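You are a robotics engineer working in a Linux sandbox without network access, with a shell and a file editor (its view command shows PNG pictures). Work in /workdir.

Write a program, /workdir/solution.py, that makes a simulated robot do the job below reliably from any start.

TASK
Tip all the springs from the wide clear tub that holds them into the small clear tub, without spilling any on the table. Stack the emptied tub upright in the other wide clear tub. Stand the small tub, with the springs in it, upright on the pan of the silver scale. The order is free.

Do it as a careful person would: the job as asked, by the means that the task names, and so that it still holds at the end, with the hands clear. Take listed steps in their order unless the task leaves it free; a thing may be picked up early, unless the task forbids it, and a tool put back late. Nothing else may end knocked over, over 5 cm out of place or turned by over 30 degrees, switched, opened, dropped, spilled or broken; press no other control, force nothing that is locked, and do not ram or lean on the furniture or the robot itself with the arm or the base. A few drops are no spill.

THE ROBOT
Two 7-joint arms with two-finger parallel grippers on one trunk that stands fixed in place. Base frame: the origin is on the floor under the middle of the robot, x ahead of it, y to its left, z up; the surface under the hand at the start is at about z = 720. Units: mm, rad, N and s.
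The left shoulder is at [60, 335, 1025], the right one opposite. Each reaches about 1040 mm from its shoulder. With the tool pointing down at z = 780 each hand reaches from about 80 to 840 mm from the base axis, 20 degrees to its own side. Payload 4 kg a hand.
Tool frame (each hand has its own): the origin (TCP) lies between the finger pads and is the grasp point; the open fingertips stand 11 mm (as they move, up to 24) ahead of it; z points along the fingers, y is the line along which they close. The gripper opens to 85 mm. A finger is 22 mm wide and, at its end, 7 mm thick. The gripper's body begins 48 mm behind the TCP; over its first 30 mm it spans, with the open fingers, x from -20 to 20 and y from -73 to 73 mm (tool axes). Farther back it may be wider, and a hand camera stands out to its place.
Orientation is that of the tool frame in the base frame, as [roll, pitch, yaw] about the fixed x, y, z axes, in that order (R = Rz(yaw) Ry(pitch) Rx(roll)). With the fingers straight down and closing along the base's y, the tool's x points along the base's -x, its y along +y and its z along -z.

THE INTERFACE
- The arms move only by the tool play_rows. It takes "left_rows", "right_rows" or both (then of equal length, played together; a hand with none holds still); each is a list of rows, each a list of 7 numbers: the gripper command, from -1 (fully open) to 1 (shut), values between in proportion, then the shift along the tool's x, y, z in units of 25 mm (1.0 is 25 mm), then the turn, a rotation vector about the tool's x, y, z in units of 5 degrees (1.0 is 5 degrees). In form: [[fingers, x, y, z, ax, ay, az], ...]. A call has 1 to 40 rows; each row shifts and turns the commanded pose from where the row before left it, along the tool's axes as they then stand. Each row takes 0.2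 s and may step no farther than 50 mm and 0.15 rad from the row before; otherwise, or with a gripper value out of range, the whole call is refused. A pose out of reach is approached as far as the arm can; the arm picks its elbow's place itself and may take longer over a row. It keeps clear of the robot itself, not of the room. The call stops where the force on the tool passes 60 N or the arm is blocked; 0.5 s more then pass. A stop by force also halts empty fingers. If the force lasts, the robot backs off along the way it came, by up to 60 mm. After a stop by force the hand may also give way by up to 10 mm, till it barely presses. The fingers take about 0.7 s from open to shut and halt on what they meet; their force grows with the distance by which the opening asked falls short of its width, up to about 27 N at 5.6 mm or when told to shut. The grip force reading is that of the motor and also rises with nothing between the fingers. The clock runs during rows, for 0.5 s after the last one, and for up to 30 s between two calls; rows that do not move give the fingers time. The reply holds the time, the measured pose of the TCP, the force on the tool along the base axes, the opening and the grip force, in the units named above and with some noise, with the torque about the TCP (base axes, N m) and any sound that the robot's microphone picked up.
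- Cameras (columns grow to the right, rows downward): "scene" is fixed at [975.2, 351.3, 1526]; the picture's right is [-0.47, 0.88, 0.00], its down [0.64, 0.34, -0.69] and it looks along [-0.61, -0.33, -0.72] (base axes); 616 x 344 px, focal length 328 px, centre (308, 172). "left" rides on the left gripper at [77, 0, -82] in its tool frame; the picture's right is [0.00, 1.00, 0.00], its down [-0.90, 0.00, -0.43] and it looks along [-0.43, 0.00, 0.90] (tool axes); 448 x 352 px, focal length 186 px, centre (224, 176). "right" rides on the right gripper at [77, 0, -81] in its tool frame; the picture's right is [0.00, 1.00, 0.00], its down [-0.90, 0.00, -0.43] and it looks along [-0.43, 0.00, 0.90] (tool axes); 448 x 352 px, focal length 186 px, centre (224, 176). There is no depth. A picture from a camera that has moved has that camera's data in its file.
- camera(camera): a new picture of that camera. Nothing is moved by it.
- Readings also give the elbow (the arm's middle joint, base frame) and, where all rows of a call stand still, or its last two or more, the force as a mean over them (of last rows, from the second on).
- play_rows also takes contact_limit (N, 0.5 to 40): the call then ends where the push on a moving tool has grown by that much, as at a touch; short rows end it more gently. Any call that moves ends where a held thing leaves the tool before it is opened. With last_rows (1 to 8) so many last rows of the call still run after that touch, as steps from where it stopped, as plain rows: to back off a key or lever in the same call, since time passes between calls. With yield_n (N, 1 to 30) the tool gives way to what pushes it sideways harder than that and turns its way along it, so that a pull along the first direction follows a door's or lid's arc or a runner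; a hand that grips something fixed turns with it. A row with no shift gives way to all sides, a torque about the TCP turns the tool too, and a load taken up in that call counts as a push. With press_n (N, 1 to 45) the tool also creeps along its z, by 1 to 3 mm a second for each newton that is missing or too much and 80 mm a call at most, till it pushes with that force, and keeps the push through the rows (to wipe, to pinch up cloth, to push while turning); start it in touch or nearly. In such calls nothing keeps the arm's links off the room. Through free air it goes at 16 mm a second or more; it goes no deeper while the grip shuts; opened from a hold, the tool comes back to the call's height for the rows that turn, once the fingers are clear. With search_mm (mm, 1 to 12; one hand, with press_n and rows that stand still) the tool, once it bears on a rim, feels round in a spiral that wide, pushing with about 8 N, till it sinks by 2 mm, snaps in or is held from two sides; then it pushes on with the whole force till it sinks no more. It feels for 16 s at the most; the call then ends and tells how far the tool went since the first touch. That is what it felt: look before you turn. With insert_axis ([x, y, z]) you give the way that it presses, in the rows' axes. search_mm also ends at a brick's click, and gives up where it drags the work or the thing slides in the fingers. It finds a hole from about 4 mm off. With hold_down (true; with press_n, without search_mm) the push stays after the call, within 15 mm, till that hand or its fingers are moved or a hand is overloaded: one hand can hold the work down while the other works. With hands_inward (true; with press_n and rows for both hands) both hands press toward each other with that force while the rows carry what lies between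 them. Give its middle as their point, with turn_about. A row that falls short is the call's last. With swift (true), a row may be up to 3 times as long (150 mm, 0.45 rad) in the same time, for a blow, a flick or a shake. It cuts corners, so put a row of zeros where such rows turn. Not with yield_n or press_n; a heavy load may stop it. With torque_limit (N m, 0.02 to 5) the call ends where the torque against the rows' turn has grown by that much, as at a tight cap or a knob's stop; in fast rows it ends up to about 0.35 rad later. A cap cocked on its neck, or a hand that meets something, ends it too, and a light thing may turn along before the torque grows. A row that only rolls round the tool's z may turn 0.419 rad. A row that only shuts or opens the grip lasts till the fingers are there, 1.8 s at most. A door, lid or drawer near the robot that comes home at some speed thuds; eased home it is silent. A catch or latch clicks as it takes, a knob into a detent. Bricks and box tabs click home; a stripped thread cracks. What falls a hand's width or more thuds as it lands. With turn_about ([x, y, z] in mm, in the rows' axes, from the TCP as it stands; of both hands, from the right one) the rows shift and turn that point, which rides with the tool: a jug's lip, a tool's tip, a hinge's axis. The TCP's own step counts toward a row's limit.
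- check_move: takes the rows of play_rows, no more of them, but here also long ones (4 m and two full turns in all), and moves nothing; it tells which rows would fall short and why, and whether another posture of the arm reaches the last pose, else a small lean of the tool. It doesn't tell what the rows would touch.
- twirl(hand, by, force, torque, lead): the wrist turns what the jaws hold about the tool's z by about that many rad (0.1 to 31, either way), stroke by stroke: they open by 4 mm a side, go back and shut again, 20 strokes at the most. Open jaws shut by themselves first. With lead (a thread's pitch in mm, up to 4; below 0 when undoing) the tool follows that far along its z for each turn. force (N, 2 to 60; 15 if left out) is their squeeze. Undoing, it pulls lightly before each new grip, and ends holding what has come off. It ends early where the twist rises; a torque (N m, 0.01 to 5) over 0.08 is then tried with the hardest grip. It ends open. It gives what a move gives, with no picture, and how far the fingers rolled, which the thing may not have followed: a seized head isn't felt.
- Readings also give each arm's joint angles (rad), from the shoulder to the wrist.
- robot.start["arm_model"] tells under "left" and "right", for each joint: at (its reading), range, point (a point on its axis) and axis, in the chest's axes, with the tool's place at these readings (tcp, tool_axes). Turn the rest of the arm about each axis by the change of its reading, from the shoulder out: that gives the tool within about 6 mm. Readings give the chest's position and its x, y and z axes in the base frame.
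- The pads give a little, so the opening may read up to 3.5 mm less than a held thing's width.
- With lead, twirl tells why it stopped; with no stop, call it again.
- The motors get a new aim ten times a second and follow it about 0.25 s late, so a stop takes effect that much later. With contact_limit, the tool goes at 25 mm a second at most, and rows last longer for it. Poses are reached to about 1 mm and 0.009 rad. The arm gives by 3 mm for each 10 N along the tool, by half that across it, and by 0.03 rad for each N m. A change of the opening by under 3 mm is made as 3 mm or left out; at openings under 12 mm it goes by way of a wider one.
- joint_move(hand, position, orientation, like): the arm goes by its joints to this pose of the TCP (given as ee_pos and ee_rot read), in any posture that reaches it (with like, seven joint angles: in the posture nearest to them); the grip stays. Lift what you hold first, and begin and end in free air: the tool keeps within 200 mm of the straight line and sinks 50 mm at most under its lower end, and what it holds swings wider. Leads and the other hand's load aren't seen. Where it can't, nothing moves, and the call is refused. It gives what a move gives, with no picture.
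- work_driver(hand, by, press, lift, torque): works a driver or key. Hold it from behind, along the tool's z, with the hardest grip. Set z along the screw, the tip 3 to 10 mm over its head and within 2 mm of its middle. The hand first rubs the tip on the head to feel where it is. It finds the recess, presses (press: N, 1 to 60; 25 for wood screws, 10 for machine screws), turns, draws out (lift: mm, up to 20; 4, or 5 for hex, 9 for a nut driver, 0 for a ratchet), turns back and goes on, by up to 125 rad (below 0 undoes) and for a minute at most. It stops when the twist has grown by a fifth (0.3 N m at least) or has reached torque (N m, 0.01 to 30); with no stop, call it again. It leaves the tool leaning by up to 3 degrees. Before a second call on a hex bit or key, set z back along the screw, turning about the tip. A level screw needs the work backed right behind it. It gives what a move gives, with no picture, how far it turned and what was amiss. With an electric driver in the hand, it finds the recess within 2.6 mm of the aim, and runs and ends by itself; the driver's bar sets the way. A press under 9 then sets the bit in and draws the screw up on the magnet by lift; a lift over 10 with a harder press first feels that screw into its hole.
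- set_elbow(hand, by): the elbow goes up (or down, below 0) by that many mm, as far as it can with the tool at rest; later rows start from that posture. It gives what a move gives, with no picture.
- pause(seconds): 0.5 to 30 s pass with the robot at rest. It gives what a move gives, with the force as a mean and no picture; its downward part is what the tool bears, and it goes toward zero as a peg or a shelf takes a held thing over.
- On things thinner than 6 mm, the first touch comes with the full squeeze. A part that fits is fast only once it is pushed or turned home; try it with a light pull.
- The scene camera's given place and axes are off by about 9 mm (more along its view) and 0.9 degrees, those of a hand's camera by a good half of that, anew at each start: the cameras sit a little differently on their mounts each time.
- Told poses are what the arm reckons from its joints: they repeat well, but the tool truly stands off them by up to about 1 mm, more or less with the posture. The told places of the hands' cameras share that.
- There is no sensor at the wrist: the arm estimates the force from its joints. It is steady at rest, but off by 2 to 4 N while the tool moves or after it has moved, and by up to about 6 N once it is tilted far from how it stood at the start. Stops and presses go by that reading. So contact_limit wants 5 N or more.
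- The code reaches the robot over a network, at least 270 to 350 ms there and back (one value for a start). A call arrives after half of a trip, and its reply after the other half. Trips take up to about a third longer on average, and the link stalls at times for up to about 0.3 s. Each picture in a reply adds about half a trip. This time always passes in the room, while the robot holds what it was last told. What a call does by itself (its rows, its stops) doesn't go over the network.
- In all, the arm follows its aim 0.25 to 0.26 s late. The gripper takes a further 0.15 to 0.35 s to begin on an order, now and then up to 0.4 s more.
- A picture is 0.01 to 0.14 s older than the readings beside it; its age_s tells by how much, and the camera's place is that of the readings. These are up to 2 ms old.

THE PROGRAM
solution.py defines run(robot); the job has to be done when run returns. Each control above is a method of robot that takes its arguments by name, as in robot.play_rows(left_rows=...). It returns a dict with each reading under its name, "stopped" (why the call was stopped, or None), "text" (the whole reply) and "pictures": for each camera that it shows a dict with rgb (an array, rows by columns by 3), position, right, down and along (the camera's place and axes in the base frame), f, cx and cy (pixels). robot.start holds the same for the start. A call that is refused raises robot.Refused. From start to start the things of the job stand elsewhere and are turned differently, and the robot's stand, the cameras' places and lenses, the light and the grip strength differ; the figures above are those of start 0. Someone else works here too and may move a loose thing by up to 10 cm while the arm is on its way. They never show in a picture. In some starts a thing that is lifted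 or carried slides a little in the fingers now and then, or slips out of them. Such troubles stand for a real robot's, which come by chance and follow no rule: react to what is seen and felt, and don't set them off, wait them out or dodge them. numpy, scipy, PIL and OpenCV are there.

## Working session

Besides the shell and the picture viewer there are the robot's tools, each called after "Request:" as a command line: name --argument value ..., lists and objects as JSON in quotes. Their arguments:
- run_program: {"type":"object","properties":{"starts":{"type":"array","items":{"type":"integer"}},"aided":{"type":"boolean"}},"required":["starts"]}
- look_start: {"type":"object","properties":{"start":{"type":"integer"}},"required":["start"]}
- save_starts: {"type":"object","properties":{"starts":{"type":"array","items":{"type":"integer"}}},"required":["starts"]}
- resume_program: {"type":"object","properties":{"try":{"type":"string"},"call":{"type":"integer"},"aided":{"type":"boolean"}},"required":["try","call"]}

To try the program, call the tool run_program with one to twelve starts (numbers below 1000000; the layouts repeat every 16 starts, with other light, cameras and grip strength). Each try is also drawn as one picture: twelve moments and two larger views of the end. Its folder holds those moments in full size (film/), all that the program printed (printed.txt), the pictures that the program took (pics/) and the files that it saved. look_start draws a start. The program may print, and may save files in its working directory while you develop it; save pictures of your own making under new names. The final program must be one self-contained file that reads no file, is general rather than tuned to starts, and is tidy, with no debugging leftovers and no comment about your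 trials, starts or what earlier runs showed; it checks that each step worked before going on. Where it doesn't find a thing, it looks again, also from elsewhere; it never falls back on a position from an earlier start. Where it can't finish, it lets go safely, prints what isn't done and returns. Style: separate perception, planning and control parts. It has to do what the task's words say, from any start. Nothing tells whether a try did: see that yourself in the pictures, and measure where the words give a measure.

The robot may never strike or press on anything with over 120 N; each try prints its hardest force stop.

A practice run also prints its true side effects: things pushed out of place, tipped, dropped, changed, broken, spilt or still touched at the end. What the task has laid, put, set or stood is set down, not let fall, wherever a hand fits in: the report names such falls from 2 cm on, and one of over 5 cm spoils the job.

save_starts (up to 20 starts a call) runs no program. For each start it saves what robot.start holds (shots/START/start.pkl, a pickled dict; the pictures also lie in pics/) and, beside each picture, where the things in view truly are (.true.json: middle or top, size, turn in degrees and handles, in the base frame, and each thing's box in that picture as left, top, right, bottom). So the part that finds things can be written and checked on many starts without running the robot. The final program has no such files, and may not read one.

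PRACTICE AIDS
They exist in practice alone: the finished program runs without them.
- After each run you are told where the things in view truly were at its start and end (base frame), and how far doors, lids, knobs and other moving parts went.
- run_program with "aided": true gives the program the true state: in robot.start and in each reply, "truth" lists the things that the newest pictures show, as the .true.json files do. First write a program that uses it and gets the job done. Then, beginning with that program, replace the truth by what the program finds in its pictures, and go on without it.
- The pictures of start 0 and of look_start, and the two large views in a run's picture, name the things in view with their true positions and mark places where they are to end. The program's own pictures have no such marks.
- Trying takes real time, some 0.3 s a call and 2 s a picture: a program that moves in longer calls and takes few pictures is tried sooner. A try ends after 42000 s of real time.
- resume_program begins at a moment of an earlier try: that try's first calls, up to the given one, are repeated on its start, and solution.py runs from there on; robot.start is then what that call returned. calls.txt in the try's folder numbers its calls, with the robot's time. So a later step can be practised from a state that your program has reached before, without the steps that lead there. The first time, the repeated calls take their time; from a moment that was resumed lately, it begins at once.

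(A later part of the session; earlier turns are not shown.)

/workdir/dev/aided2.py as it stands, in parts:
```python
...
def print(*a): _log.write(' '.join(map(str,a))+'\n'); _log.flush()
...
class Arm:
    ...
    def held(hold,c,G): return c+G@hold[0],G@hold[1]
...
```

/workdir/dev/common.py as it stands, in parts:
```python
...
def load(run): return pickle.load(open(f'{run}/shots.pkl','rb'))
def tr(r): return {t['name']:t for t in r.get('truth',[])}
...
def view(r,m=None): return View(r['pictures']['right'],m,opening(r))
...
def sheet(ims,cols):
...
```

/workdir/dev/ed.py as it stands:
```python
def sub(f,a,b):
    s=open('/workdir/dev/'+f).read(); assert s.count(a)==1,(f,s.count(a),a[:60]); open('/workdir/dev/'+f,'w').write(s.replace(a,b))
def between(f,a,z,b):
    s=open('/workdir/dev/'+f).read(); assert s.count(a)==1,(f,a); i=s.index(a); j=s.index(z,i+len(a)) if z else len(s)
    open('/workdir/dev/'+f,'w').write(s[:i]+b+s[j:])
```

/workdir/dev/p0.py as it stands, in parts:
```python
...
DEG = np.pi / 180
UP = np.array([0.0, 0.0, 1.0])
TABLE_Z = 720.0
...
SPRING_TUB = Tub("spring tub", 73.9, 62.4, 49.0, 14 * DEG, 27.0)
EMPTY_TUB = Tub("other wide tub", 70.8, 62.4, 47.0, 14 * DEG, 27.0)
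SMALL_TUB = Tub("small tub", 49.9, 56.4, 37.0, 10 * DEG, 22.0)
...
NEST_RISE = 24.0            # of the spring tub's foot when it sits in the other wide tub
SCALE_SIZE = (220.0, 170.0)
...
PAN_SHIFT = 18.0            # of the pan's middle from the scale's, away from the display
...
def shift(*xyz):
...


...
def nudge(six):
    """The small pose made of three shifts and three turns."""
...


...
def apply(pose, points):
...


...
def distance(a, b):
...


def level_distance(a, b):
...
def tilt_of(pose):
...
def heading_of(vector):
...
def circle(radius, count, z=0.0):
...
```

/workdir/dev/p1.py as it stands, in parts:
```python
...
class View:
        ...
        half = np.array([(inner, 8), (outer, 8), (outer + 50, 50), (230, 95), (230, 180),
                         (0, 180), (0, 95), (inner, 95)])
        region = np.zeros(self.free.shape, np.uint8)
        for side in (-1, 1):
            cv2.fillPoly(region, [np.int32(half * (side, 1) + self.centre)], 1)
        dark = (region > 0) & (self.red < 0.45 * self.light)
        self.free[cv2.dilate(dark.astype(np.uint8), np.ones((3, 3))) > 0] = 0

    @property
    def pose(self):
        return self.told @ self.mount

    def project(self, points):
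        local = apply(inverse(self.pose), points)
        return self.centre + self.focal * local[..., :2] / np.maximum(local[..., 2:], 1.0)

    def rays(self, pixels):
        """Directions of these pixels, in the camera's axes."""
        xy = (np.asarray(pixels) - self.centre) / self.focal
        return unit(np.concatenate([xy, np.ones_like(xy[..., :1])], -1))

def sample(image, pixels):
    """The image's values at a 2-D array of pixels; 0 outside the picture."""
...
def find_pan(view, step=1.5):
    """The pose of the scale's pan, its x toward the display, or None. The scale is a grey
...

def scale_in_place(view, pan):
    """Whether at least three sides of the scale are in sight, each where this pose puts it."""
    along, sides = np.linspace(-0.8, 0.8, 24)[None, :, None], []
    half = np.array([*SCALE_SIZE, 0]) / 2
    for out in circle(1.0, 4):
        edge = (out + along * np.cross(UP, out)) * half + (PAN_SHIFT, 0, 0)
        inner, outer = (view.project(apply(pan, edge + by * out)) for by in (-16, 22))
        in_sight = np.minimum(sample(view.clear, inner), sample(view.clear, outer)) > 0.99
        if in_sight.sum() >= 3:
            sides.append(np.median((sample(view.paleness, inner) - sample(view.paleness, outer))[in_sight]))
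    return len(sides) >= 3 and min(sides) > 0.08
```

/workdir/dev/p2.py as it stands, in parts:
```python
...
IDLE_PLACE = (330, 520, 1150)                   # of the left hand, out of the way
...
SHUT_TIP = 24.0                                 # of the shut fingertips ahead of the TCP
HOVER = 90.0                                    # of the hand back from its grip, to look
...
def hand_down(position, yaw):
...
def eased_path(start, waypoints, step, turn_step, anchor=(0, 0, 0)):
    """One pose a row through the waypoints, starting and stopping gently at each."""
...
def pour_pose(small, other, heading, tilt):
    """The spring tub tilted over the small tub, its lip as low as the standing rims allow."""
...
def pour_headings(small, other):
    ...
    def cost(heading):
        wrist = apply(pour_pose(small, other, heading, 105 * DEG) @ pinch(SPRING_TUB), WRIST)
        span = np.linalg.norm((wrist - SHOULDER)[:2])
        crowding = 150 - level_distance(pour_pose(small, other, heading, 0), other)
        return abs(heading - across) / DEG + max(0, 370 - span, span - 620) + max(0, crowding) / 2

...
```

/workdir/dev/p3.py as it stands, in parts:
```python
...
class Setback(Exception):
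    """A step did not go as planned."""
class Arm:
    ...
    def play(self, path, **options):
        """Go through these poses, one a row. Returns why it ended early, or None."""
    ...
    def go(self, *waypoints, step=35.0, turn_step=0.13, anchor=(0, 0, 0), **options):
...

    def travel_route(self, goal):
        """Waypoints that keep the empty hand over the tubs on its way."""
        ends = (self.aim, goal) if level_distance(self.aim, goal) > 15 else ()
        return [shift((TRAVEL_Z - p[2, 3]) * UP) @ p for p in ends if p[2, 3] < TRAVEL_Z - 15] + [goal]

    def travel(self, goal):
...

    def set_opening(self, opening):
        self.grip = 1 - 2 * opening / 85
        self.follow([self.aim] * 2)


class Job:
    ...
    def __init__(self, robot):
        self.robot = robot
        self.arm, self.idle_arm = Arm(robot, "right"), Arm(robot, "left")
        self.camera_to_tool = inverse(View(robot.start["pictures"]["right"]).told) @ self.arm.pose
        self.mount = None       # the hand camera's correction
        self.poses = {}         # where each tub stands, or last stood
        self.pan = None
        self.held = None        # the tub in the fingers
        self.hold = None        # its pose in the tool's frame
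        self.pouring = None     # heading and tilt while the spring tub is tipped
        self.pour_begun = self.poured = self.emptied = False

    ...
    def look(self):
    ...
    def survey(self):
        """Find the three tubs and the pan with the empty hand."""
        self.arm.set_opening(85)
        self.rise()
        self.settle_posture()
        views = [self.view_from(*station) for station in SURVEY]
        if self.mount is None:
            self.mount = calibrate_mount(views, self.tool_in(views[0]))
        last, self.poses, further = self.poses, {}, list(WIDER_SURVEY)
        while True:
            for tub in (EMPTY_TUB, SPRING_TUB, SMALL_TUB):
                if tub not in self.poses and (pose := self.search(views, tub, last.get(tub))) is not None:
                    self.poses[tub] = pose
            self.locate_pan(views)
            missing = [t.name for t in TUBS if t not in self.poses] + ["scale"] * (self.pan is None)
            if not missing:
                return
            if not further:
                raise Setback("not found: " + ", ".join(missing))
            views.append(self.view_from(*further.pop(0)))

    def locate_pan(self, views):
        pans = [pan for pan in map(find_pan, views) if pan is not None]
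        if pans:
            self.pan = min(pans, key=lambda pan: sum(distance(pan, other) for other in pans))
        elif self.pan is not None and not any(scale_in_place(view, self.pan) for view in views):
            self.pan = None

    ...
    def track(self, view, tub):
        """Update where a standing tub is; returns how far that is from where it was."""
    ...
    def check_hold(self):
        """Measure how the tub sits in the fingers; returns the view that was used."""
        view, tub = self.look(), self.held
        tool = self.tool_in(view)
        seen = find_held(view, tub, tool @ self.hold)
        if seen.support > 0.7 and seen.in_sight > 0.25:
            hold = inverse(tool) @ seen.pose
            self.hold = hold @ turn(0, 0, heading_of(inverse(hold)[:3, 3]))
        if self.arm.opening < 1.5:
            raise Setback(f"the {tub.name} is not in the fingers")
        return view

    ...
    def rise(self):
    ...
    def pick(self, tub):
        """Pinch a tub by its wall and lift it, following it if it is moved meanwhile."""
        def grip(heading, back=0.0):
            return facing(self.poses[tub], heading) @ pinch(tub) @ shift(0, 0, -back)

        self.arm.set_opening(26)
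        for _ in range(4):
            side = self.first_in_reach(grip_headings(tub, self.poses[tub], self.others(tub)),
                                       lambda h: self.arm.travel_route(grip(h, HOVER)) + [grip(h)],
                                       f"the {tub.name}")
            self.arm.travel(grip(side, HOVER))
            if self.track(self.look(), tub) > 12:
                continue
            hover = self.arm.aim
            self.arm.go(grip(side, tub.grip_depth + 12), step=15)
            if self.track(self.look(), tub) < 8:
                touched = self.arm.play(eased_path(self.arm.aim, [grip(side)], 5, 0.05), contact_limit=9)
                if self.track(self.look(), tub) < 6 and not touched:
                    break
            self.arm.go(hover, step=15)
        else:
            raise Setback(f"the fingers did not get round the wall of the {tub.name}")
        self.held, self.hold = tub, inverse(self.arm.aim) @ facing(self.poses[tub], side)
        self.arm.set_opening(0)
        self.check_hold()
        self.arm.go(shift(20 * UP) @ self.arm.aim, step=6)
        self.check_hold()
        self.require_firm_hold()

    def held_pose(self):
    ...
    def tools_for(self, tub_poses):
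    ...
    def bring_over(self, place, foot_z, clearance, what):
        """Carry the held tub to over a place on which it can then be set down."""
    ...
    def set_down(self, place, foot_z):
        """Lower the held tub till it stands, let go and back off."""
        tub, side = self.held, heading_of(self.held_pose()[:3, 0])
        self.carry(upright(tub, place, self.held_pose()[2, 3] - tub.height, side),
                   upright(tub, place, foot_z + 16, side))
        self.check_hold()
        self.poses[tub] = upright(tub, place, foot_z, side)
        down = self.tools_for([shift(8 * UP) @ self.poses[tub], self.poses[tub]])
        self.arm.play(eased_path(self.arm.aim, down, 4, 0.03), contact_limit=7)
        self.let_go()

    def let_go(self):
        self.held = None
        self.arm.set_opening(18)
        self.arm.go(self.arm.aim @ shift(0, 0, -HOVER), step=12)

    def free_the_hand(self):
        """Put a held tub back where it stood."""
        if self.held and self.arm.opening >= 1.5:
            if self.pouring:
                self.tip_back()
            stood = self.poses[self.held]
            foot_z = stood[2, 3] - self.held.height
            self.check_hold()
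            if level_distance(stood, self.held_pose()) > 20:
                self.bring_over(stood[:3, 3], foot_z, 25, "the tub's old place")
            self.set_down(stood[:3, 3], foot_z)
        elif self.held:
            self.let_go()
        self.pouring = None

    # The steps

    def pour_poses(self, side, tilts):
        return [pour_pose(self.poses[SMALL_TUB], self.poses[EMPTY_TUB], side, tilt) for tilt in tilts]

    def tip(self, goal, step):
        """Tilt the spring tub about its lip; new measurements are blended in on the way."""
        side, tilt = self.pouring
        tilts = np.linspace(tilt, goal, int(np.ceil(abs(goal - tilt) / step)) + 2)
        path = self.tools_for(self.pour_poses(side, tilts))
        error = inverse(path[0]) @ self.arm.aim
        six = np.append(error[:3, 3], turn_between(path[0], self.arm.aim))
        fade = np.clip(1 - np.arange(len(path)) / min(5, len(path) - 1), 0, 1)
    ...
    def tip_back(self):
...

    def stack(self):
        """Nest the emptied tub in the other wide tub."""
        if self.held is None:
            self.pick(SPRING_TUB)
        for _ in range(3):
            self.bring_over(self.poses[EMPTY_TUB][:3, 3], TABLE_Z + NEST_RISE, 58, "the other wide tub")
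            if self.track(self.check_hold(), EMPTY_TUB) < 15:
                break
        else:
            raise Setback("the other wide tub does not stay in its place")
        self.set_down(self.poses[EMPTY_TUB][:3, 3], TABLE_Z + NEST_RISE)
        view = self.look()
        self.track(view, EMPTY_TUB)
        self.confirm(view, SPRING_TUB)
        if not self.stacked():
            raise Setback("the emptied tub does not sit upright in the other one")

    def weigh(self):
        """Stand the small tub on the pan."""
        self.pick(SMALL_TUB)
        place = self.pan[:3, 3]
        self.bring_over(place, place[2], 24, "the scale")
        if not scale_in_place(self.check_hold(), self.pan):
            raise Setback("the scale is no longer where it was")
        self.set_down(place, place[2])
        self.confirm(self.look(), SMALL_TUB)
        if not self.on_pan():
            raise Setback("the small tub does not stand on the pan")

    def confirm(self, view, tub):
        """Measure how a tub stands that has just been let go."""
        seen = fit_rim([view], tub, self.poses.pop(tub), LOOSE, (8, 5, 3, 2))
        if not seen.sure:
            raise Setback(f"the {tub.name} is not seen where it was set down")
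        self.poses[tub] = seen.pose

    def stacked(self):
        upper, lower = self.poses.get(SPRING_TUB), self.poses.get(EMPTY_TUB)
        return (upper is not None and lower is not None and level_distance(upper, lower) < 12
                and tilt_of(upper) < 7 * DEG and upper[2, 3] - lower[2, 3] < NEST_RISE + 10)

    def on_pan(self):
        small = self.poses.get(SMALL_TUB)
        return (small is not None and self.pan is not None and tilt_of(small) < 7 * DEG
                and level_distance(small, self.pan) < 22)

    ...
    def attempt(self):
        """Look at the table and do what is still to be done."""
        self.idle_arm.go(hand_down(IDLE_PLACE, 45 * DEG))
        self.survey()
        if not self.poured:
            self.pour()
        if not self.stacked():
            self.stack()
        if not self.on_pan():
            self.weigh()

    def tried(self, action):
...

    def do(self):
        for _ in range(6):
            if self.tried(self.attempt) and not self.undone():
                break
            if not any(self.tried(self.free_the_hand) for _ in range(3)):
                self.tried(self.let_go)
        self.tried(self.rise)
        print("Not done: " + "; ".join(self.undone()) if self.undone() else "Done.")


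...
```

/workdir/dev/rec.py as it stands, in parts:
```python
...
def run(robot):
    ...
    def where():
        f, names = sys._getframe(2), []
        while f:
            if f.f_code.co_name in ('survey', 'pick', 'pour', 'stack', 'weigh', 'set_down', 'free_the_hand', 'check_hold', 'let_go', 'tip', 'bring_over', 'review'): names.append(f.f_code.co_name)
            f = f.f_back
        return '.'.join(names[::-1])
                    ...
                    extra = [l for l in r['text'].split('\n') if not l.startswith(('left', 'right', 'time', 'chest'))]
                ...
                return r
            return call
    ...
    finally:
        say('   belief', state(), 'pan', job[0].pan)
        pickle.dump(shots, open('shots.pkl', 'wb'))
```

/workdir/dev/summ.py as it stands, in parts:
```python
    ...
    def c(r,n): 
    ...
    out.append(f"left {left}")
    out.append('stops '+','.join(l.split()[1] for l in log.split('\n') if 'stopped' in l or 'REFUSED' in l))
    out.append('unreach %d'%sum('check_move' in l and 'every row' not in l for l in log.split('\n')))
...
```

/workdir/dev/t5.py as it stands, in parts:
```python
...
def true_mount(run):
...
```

```bash
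cd /workdir/dev; cat > a.py <<'E'
from common import *
def sides(view,pan):
    along, sides = np.linspace(-0.8, 0.8, 24)[None, :, None], []
    half = np.array([*SCALE_SIZE, 0]) / 2
    for out in circle(1.0, 4):
        edge = (out + along * np.cross(UP, out)) * half + (PAN_SHIFT, 0, 0)
        inner, outer = (view.project(apply(pan, edge + by * out)) for by in (-16, 22))
        in_sight = np.minimum(sample(view.clear, inner), sample(view.clear, outer)) > 0.99
        sides.append('%2d:%.2f'%(in_sight.sum(),np.median((sample(view.paleness, inner) - sample(view.paleness, outer))[in_sight]) if in_sight.any() else 9))
    return ' '.join(sides)
for run in sorted(glob.glob('../runs/00[78]*')):
    A=load(run); S=[r for r in A if r['label'] in('weigh.check_hold','weigh')]
    if not S: continue
    m=nudge(np.load(run+'/true_mount.npy'))
    pans=[p for p in (find_pan(view(r,m)) for r in A[:5]) if p is not None]
    pan=min(pans,key=lambda pan:sum(distance(pan,o) for o in pans)); p2=find_pan(view(S[1],m))
    print(run[-7:],sides(view(S[0],m),pan),'|',sides(view(S[1],m),pan),None if p2 is None else (p2[:3,3]-tr(S[0])['small scale pan']['top']).round())
E
python3 a.py
```

```text
_start0  5:0.59 21:0.61  0:9.00 13:0.57 | 13:0.62 24:0.58  6:0.58 24:0.67 [ 0. -0.  0.]
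_start5  3:0.58 23:0.58  0:9.00 13:0.56 | 13:0.62 24:0.55  7:0.54 23:0.64 [0. 0. 0.]
start17  7:0.60 22:0.56  4:0.53 12:0.58 | 15:0.64 24:0.54  8:0.53 23:0.66 [ 1. -0.  0.]
start18  3:0.57 21:0.58  4:0.56 12:0.55 | 12:0.60 24:0.56  7:0.55 24:0.62 [ 0. -1.  0.]
start19  9:0.57 22:0.59  6:0.62 12:0.53 | 18:0.58 24:0.57 10:0.56 23:0.62 [ 1. -0.  0.]
start20 10:0.59 23:0.52  4:0.50 12:0.56 | 17:0.60 24:0.52 11:0.51 24:0.67 [ 0. -2.  0.]
start22  3:0.64 23:0.54  3:0.51 14:0.63 | 22:0.66 24:0.53 10:0.52 22:0.73 [-1. -1.  0.]
start23  6:0.59 23:0.55  2:0.55 14:0.57 | 15:0.61 24:0.53 10:0.52 24:0.67 [ 1. -0.  0.]
start25  2:0.62 24:0.55  0:9.00 17:0.60 | 14:0.66 24:0.53 12:0.51 23:0.70 [1. 0. 0.]
start26  9:0.62 23:0.61  5:0.59 14:0.59 | 17:0.62 24:0.57  9:0.58 23:0.68 [ 0. -1.  0.]
start28 10:0.55 22:0.59  0:9.00 11:0.52 | 18:0.55 24:0.58  9:0.57 24:0.59 [ 0. -1.  0.]
start30  5:0.58 22:0.57  4:0.56 14:0.56 | 14:0.62 24:0.54 12:0.53 24:0.65 [-0. -0.  0.]
start31  9:0.54 23:0.59  4:0.61 12:0.52 | 19:0.57 24:0.57 10:0.55 23:0.59 [ 1. -0.  0.]
```

```bash
cd /workdir/dev; cat > b.py <<'E'
from ed import *
between('p1.py','def scale_in_place(',None,'''def scale_moved(view, pan):
    """Whether a side of the scale is missing where this pose of its pan puts it."""
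    along = np.linspace(-0.8, 0.8, 24)[None, :, None]
    for out in circle(1.0, 4):
        edge = (out + along * np.cross(UP, out)) * (*SCALE_SIZE, 0) / 2 + (PAN_SHIFT, 0, 0)
        inner, outer = (view.project(apply(pan, edge + by * out)) for by in (-16, 22))
        in_sight = np.minimum(sample(view.clear, inner), sample(view.clear, outer)) > 0.99
        contrast = (sample(view.paleness, inner) - sample(view.paleness, outer))[in_sight]
        if contrast.size >= 3 and np.percentile(contrast, 75) < 0.15:
            return True
    return False
''')
sub('p3.py','not any(scale_in_place(view, self.pan) for view in views)','any(scale_moved(view, self.pan) for view in views)')
sub('p3.py','if not scale_in_place(self.check_hold(), self.pan):','if scale_moved(self.check_hold(), self.pan):')
sub('p3.py','''        self.confirm(self.look(), SMALL_TUB)
''','''        view = self.look()
        self.confirm(view, SMALL_TUB)
        self.locate_pan([view])
''')
sub('p3.py','''        self.arm.set_opening(85)
        self.rise()
''','''        self.rise()
        self.arm.set_opening(85)
''')
between('p3.py','    def let_go(','    # The steps','''    def let_go(self):
        self.held = None
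        self.arm.set_opening(16)
        if self.arm.aim[2, 2] < -0.8:
            self.arm.go(self.arm.aim @ shift(0, 0, -HOVER), step=12)

    def put_back(self):
        """Stand the held tub where it last stood."""
        if self.pouring:
            self.tip_back()
        stood = self.poses[self.held]
        foot_z = stood[2, 3] - self.held.height
        self.check_hold()
        if level_distance(stood, self.held_pose()) > 20:
            self.bring_over(stood[:3, 3], foot_z, 25, "the tub's old place")
        self.set_down(stood[:3, 3], foot_z)

    def put_down_here(self):
        """Lower the held tub straight down till it bears on something, and let go."""
        drop = self.held_pose()[2, 3] - self.held.height - TABLE_Z
        self.arm.feel_to(shift(-drop * UP) @ self.arm.aim)
        self.let_go()

    def free_the_hand(self):
        for way in (self.put_back, self.put_back, self.put_down_here):
            if self.held and self.arm.holds_something:
                self.tried(way)
        if self.held:
            self.tried(self.let_go)
        self.pouring = None

''')
sub('p3.py','''    def set_opening(''','''    @property
    def holds_something(self):
        return self.grip > 0.99 and self.opening > 1.5

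    def set_opening(''')
sub('p3.py','if self.arm.opening < 1.5:','if not self.arm.holds_something:')
sub('p3.py','''    def travel_route(''','''    def feel_to(self, *waypoints, force=7):
        """Go slowly through the waypoints; returns whether a touch ended the move."""
        return self.play(eased_path(self.aim, waypoints, 4.5, 0.04), contact_limit=force) is not None

    def travel_route(''')
sub('p3.py','touched = self.arm.play(eased_path(self.arm.aim, [grip(side)], 5, 0.05), contact_limit=9)','touched = self.arm.feel_to(grip(side), force=9)')
sub('p3.py','''        down = self.tools_for([shift(8 * UP) @ self.poses[tub], self.poses[tub]])
        self.arm.play(eased_path(self.arm.aim, down, 4, 0.03), contact_limit=7)
''','''        self.arm.feel_to(*self.tools_for([shift(8 * UP) @ self.poses[tub], self.poses[tub]]))
''')
between('p3.py','    def stack(','    def weigh(','''    def stack(self):
        """Nest the emptied tub in the other wide tub."""
        if not self.nested():
            self.lower_into_other_tub()
        if self.nested() and not self.stacked(3.5 * DEG):
            self.press_level()
        if not self.stacked():
            raise Setback("the emptied tub does not sit upright in the other one")

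    def lower_into_other_tub(self):
        if self.held is None:
            self.pick(SPRING_TUB)
        for _ in range(3):
            self.bring_over(self.poses[EMPTY_TUB][:3, 3], TABLE_Z + NEST_RISE, 58, "the other wide tub")
            if self.track(self.check_hold(), EMPTY_TUB) < 15:
                break
        else:
            raise Setback("the other wide tub does not stay in its place")
        self.set_down(self.poses[EMPTY_TUB][:3, 3], TABLE_Z + NEST_RISE)
        self.confirm_stack()

    def press_level(self):
        """Push lightly on the middle of the nested tub's floor, which levels it."""
        floor = hand_down((*self.poses[EMPTY_TUB][:2, 3], TABLE_Z + NEST_RISE + SHUT_TIP + 1),
                          heading_of(-self.arm.aim[:3, 0]))
        self.arm.travel(shift(140 * UP) @ floor)
        self.arm.set_opening(0)
        self.arm.feel_to(floor)
        self.arm.go(shift(140 * UP) @ floor, step=15)
        self.confirm_stack()

    def confirm_stack(self):
        view = self.look()
        self.track(view, EMPTY_TUB)
        self.confirm(view, SPRING_TUB)

''')
between('p3.py','    def stacked(','    def on_pan(','''    def nested(self):
        upper, lower = self.poses.get(SPRING_TUB), self.poses.get(EMPTY_TUB)
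        return upper is not None and lower is not None and level_distance(upper, lower) < 25

    def stacked(self, most_tilt=7 * DEG):
        return (self.nested() and tilt_of(self.poses[SPRING_TUB]) < most_tilt
                and distance(self.poses[SPRING_TUB], shift(NEST_RISE * UP) @ self.poses[EMPTY_TUB]) < 10)

''')
sub('p3.py','''        self.idle_arm.go(hand_down(IDLE_PLACE, 45 * DEG))
        self.survey()''','''        self.survey()''')
between('p3.py','    def do(self):','        self.tried(self.rise)','''    def do(self):
        self.tried(lambda: self.idle_arm.go(hand_down(IDLE_PLACE, 45 * DEG)))
        for _ in range(6):
            if self.tried(self.attempt):
                break
            self.free_the_hand()
''')
sub('p2.py','''        crowding = 150 - level_distance(pour_pose(small, other, heading, 0), other)
''','''        crowding = 150 - min(level_distance(pour_pose(small, other, heading, 0), other),
                             level_distance(shift(wrist), other))
''')
sub('rec.py',"'review')","'press_level')")
sub('rec.py',"'pan', job[0].pan)","'pan', None if job[0].pan is None else job[0].pan[:3,3])")
between('summ.py','    left=[]',"    out.append('stops",'''    out.append(f"pours {len(pour)}"+' PRESS'*('press_level' in log))
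    T={}
    for r in S: T.update(tr(r))
    if T: out.append('end z %d tilt %d'%(T['clear spring tub']['centre'][2],T['clear spring tub']['tilt']))
''')
E
python3 b.py; ./build.sh rec.py
cat > left.py <<'E'
from common import *
ims=[]
for run in sys.argv[1:]:
    for r in [r for r in load(run) if r['label']=='stack'][-1:]:
        v=view(r,r['mount']); c=v.project(apply(r['poses']['spring tub'],[0,0,-62])).astype(int)
        im=cv2.getRectSubPix(v.rgb[...,::-1].astype(np.uint8),(130,120),(float(c[0]),float(c[1]))); im=cv2.resize(im,None,fx=1.6,fy=1.6,interpolation=cv2.INTER_CUBIC)
        cv2.putText(im,run[-8:],(2,12),0,.4,(0,0,255)); ims.append(im)
sheet(ims,6)
E
```

```text
(no output)
```

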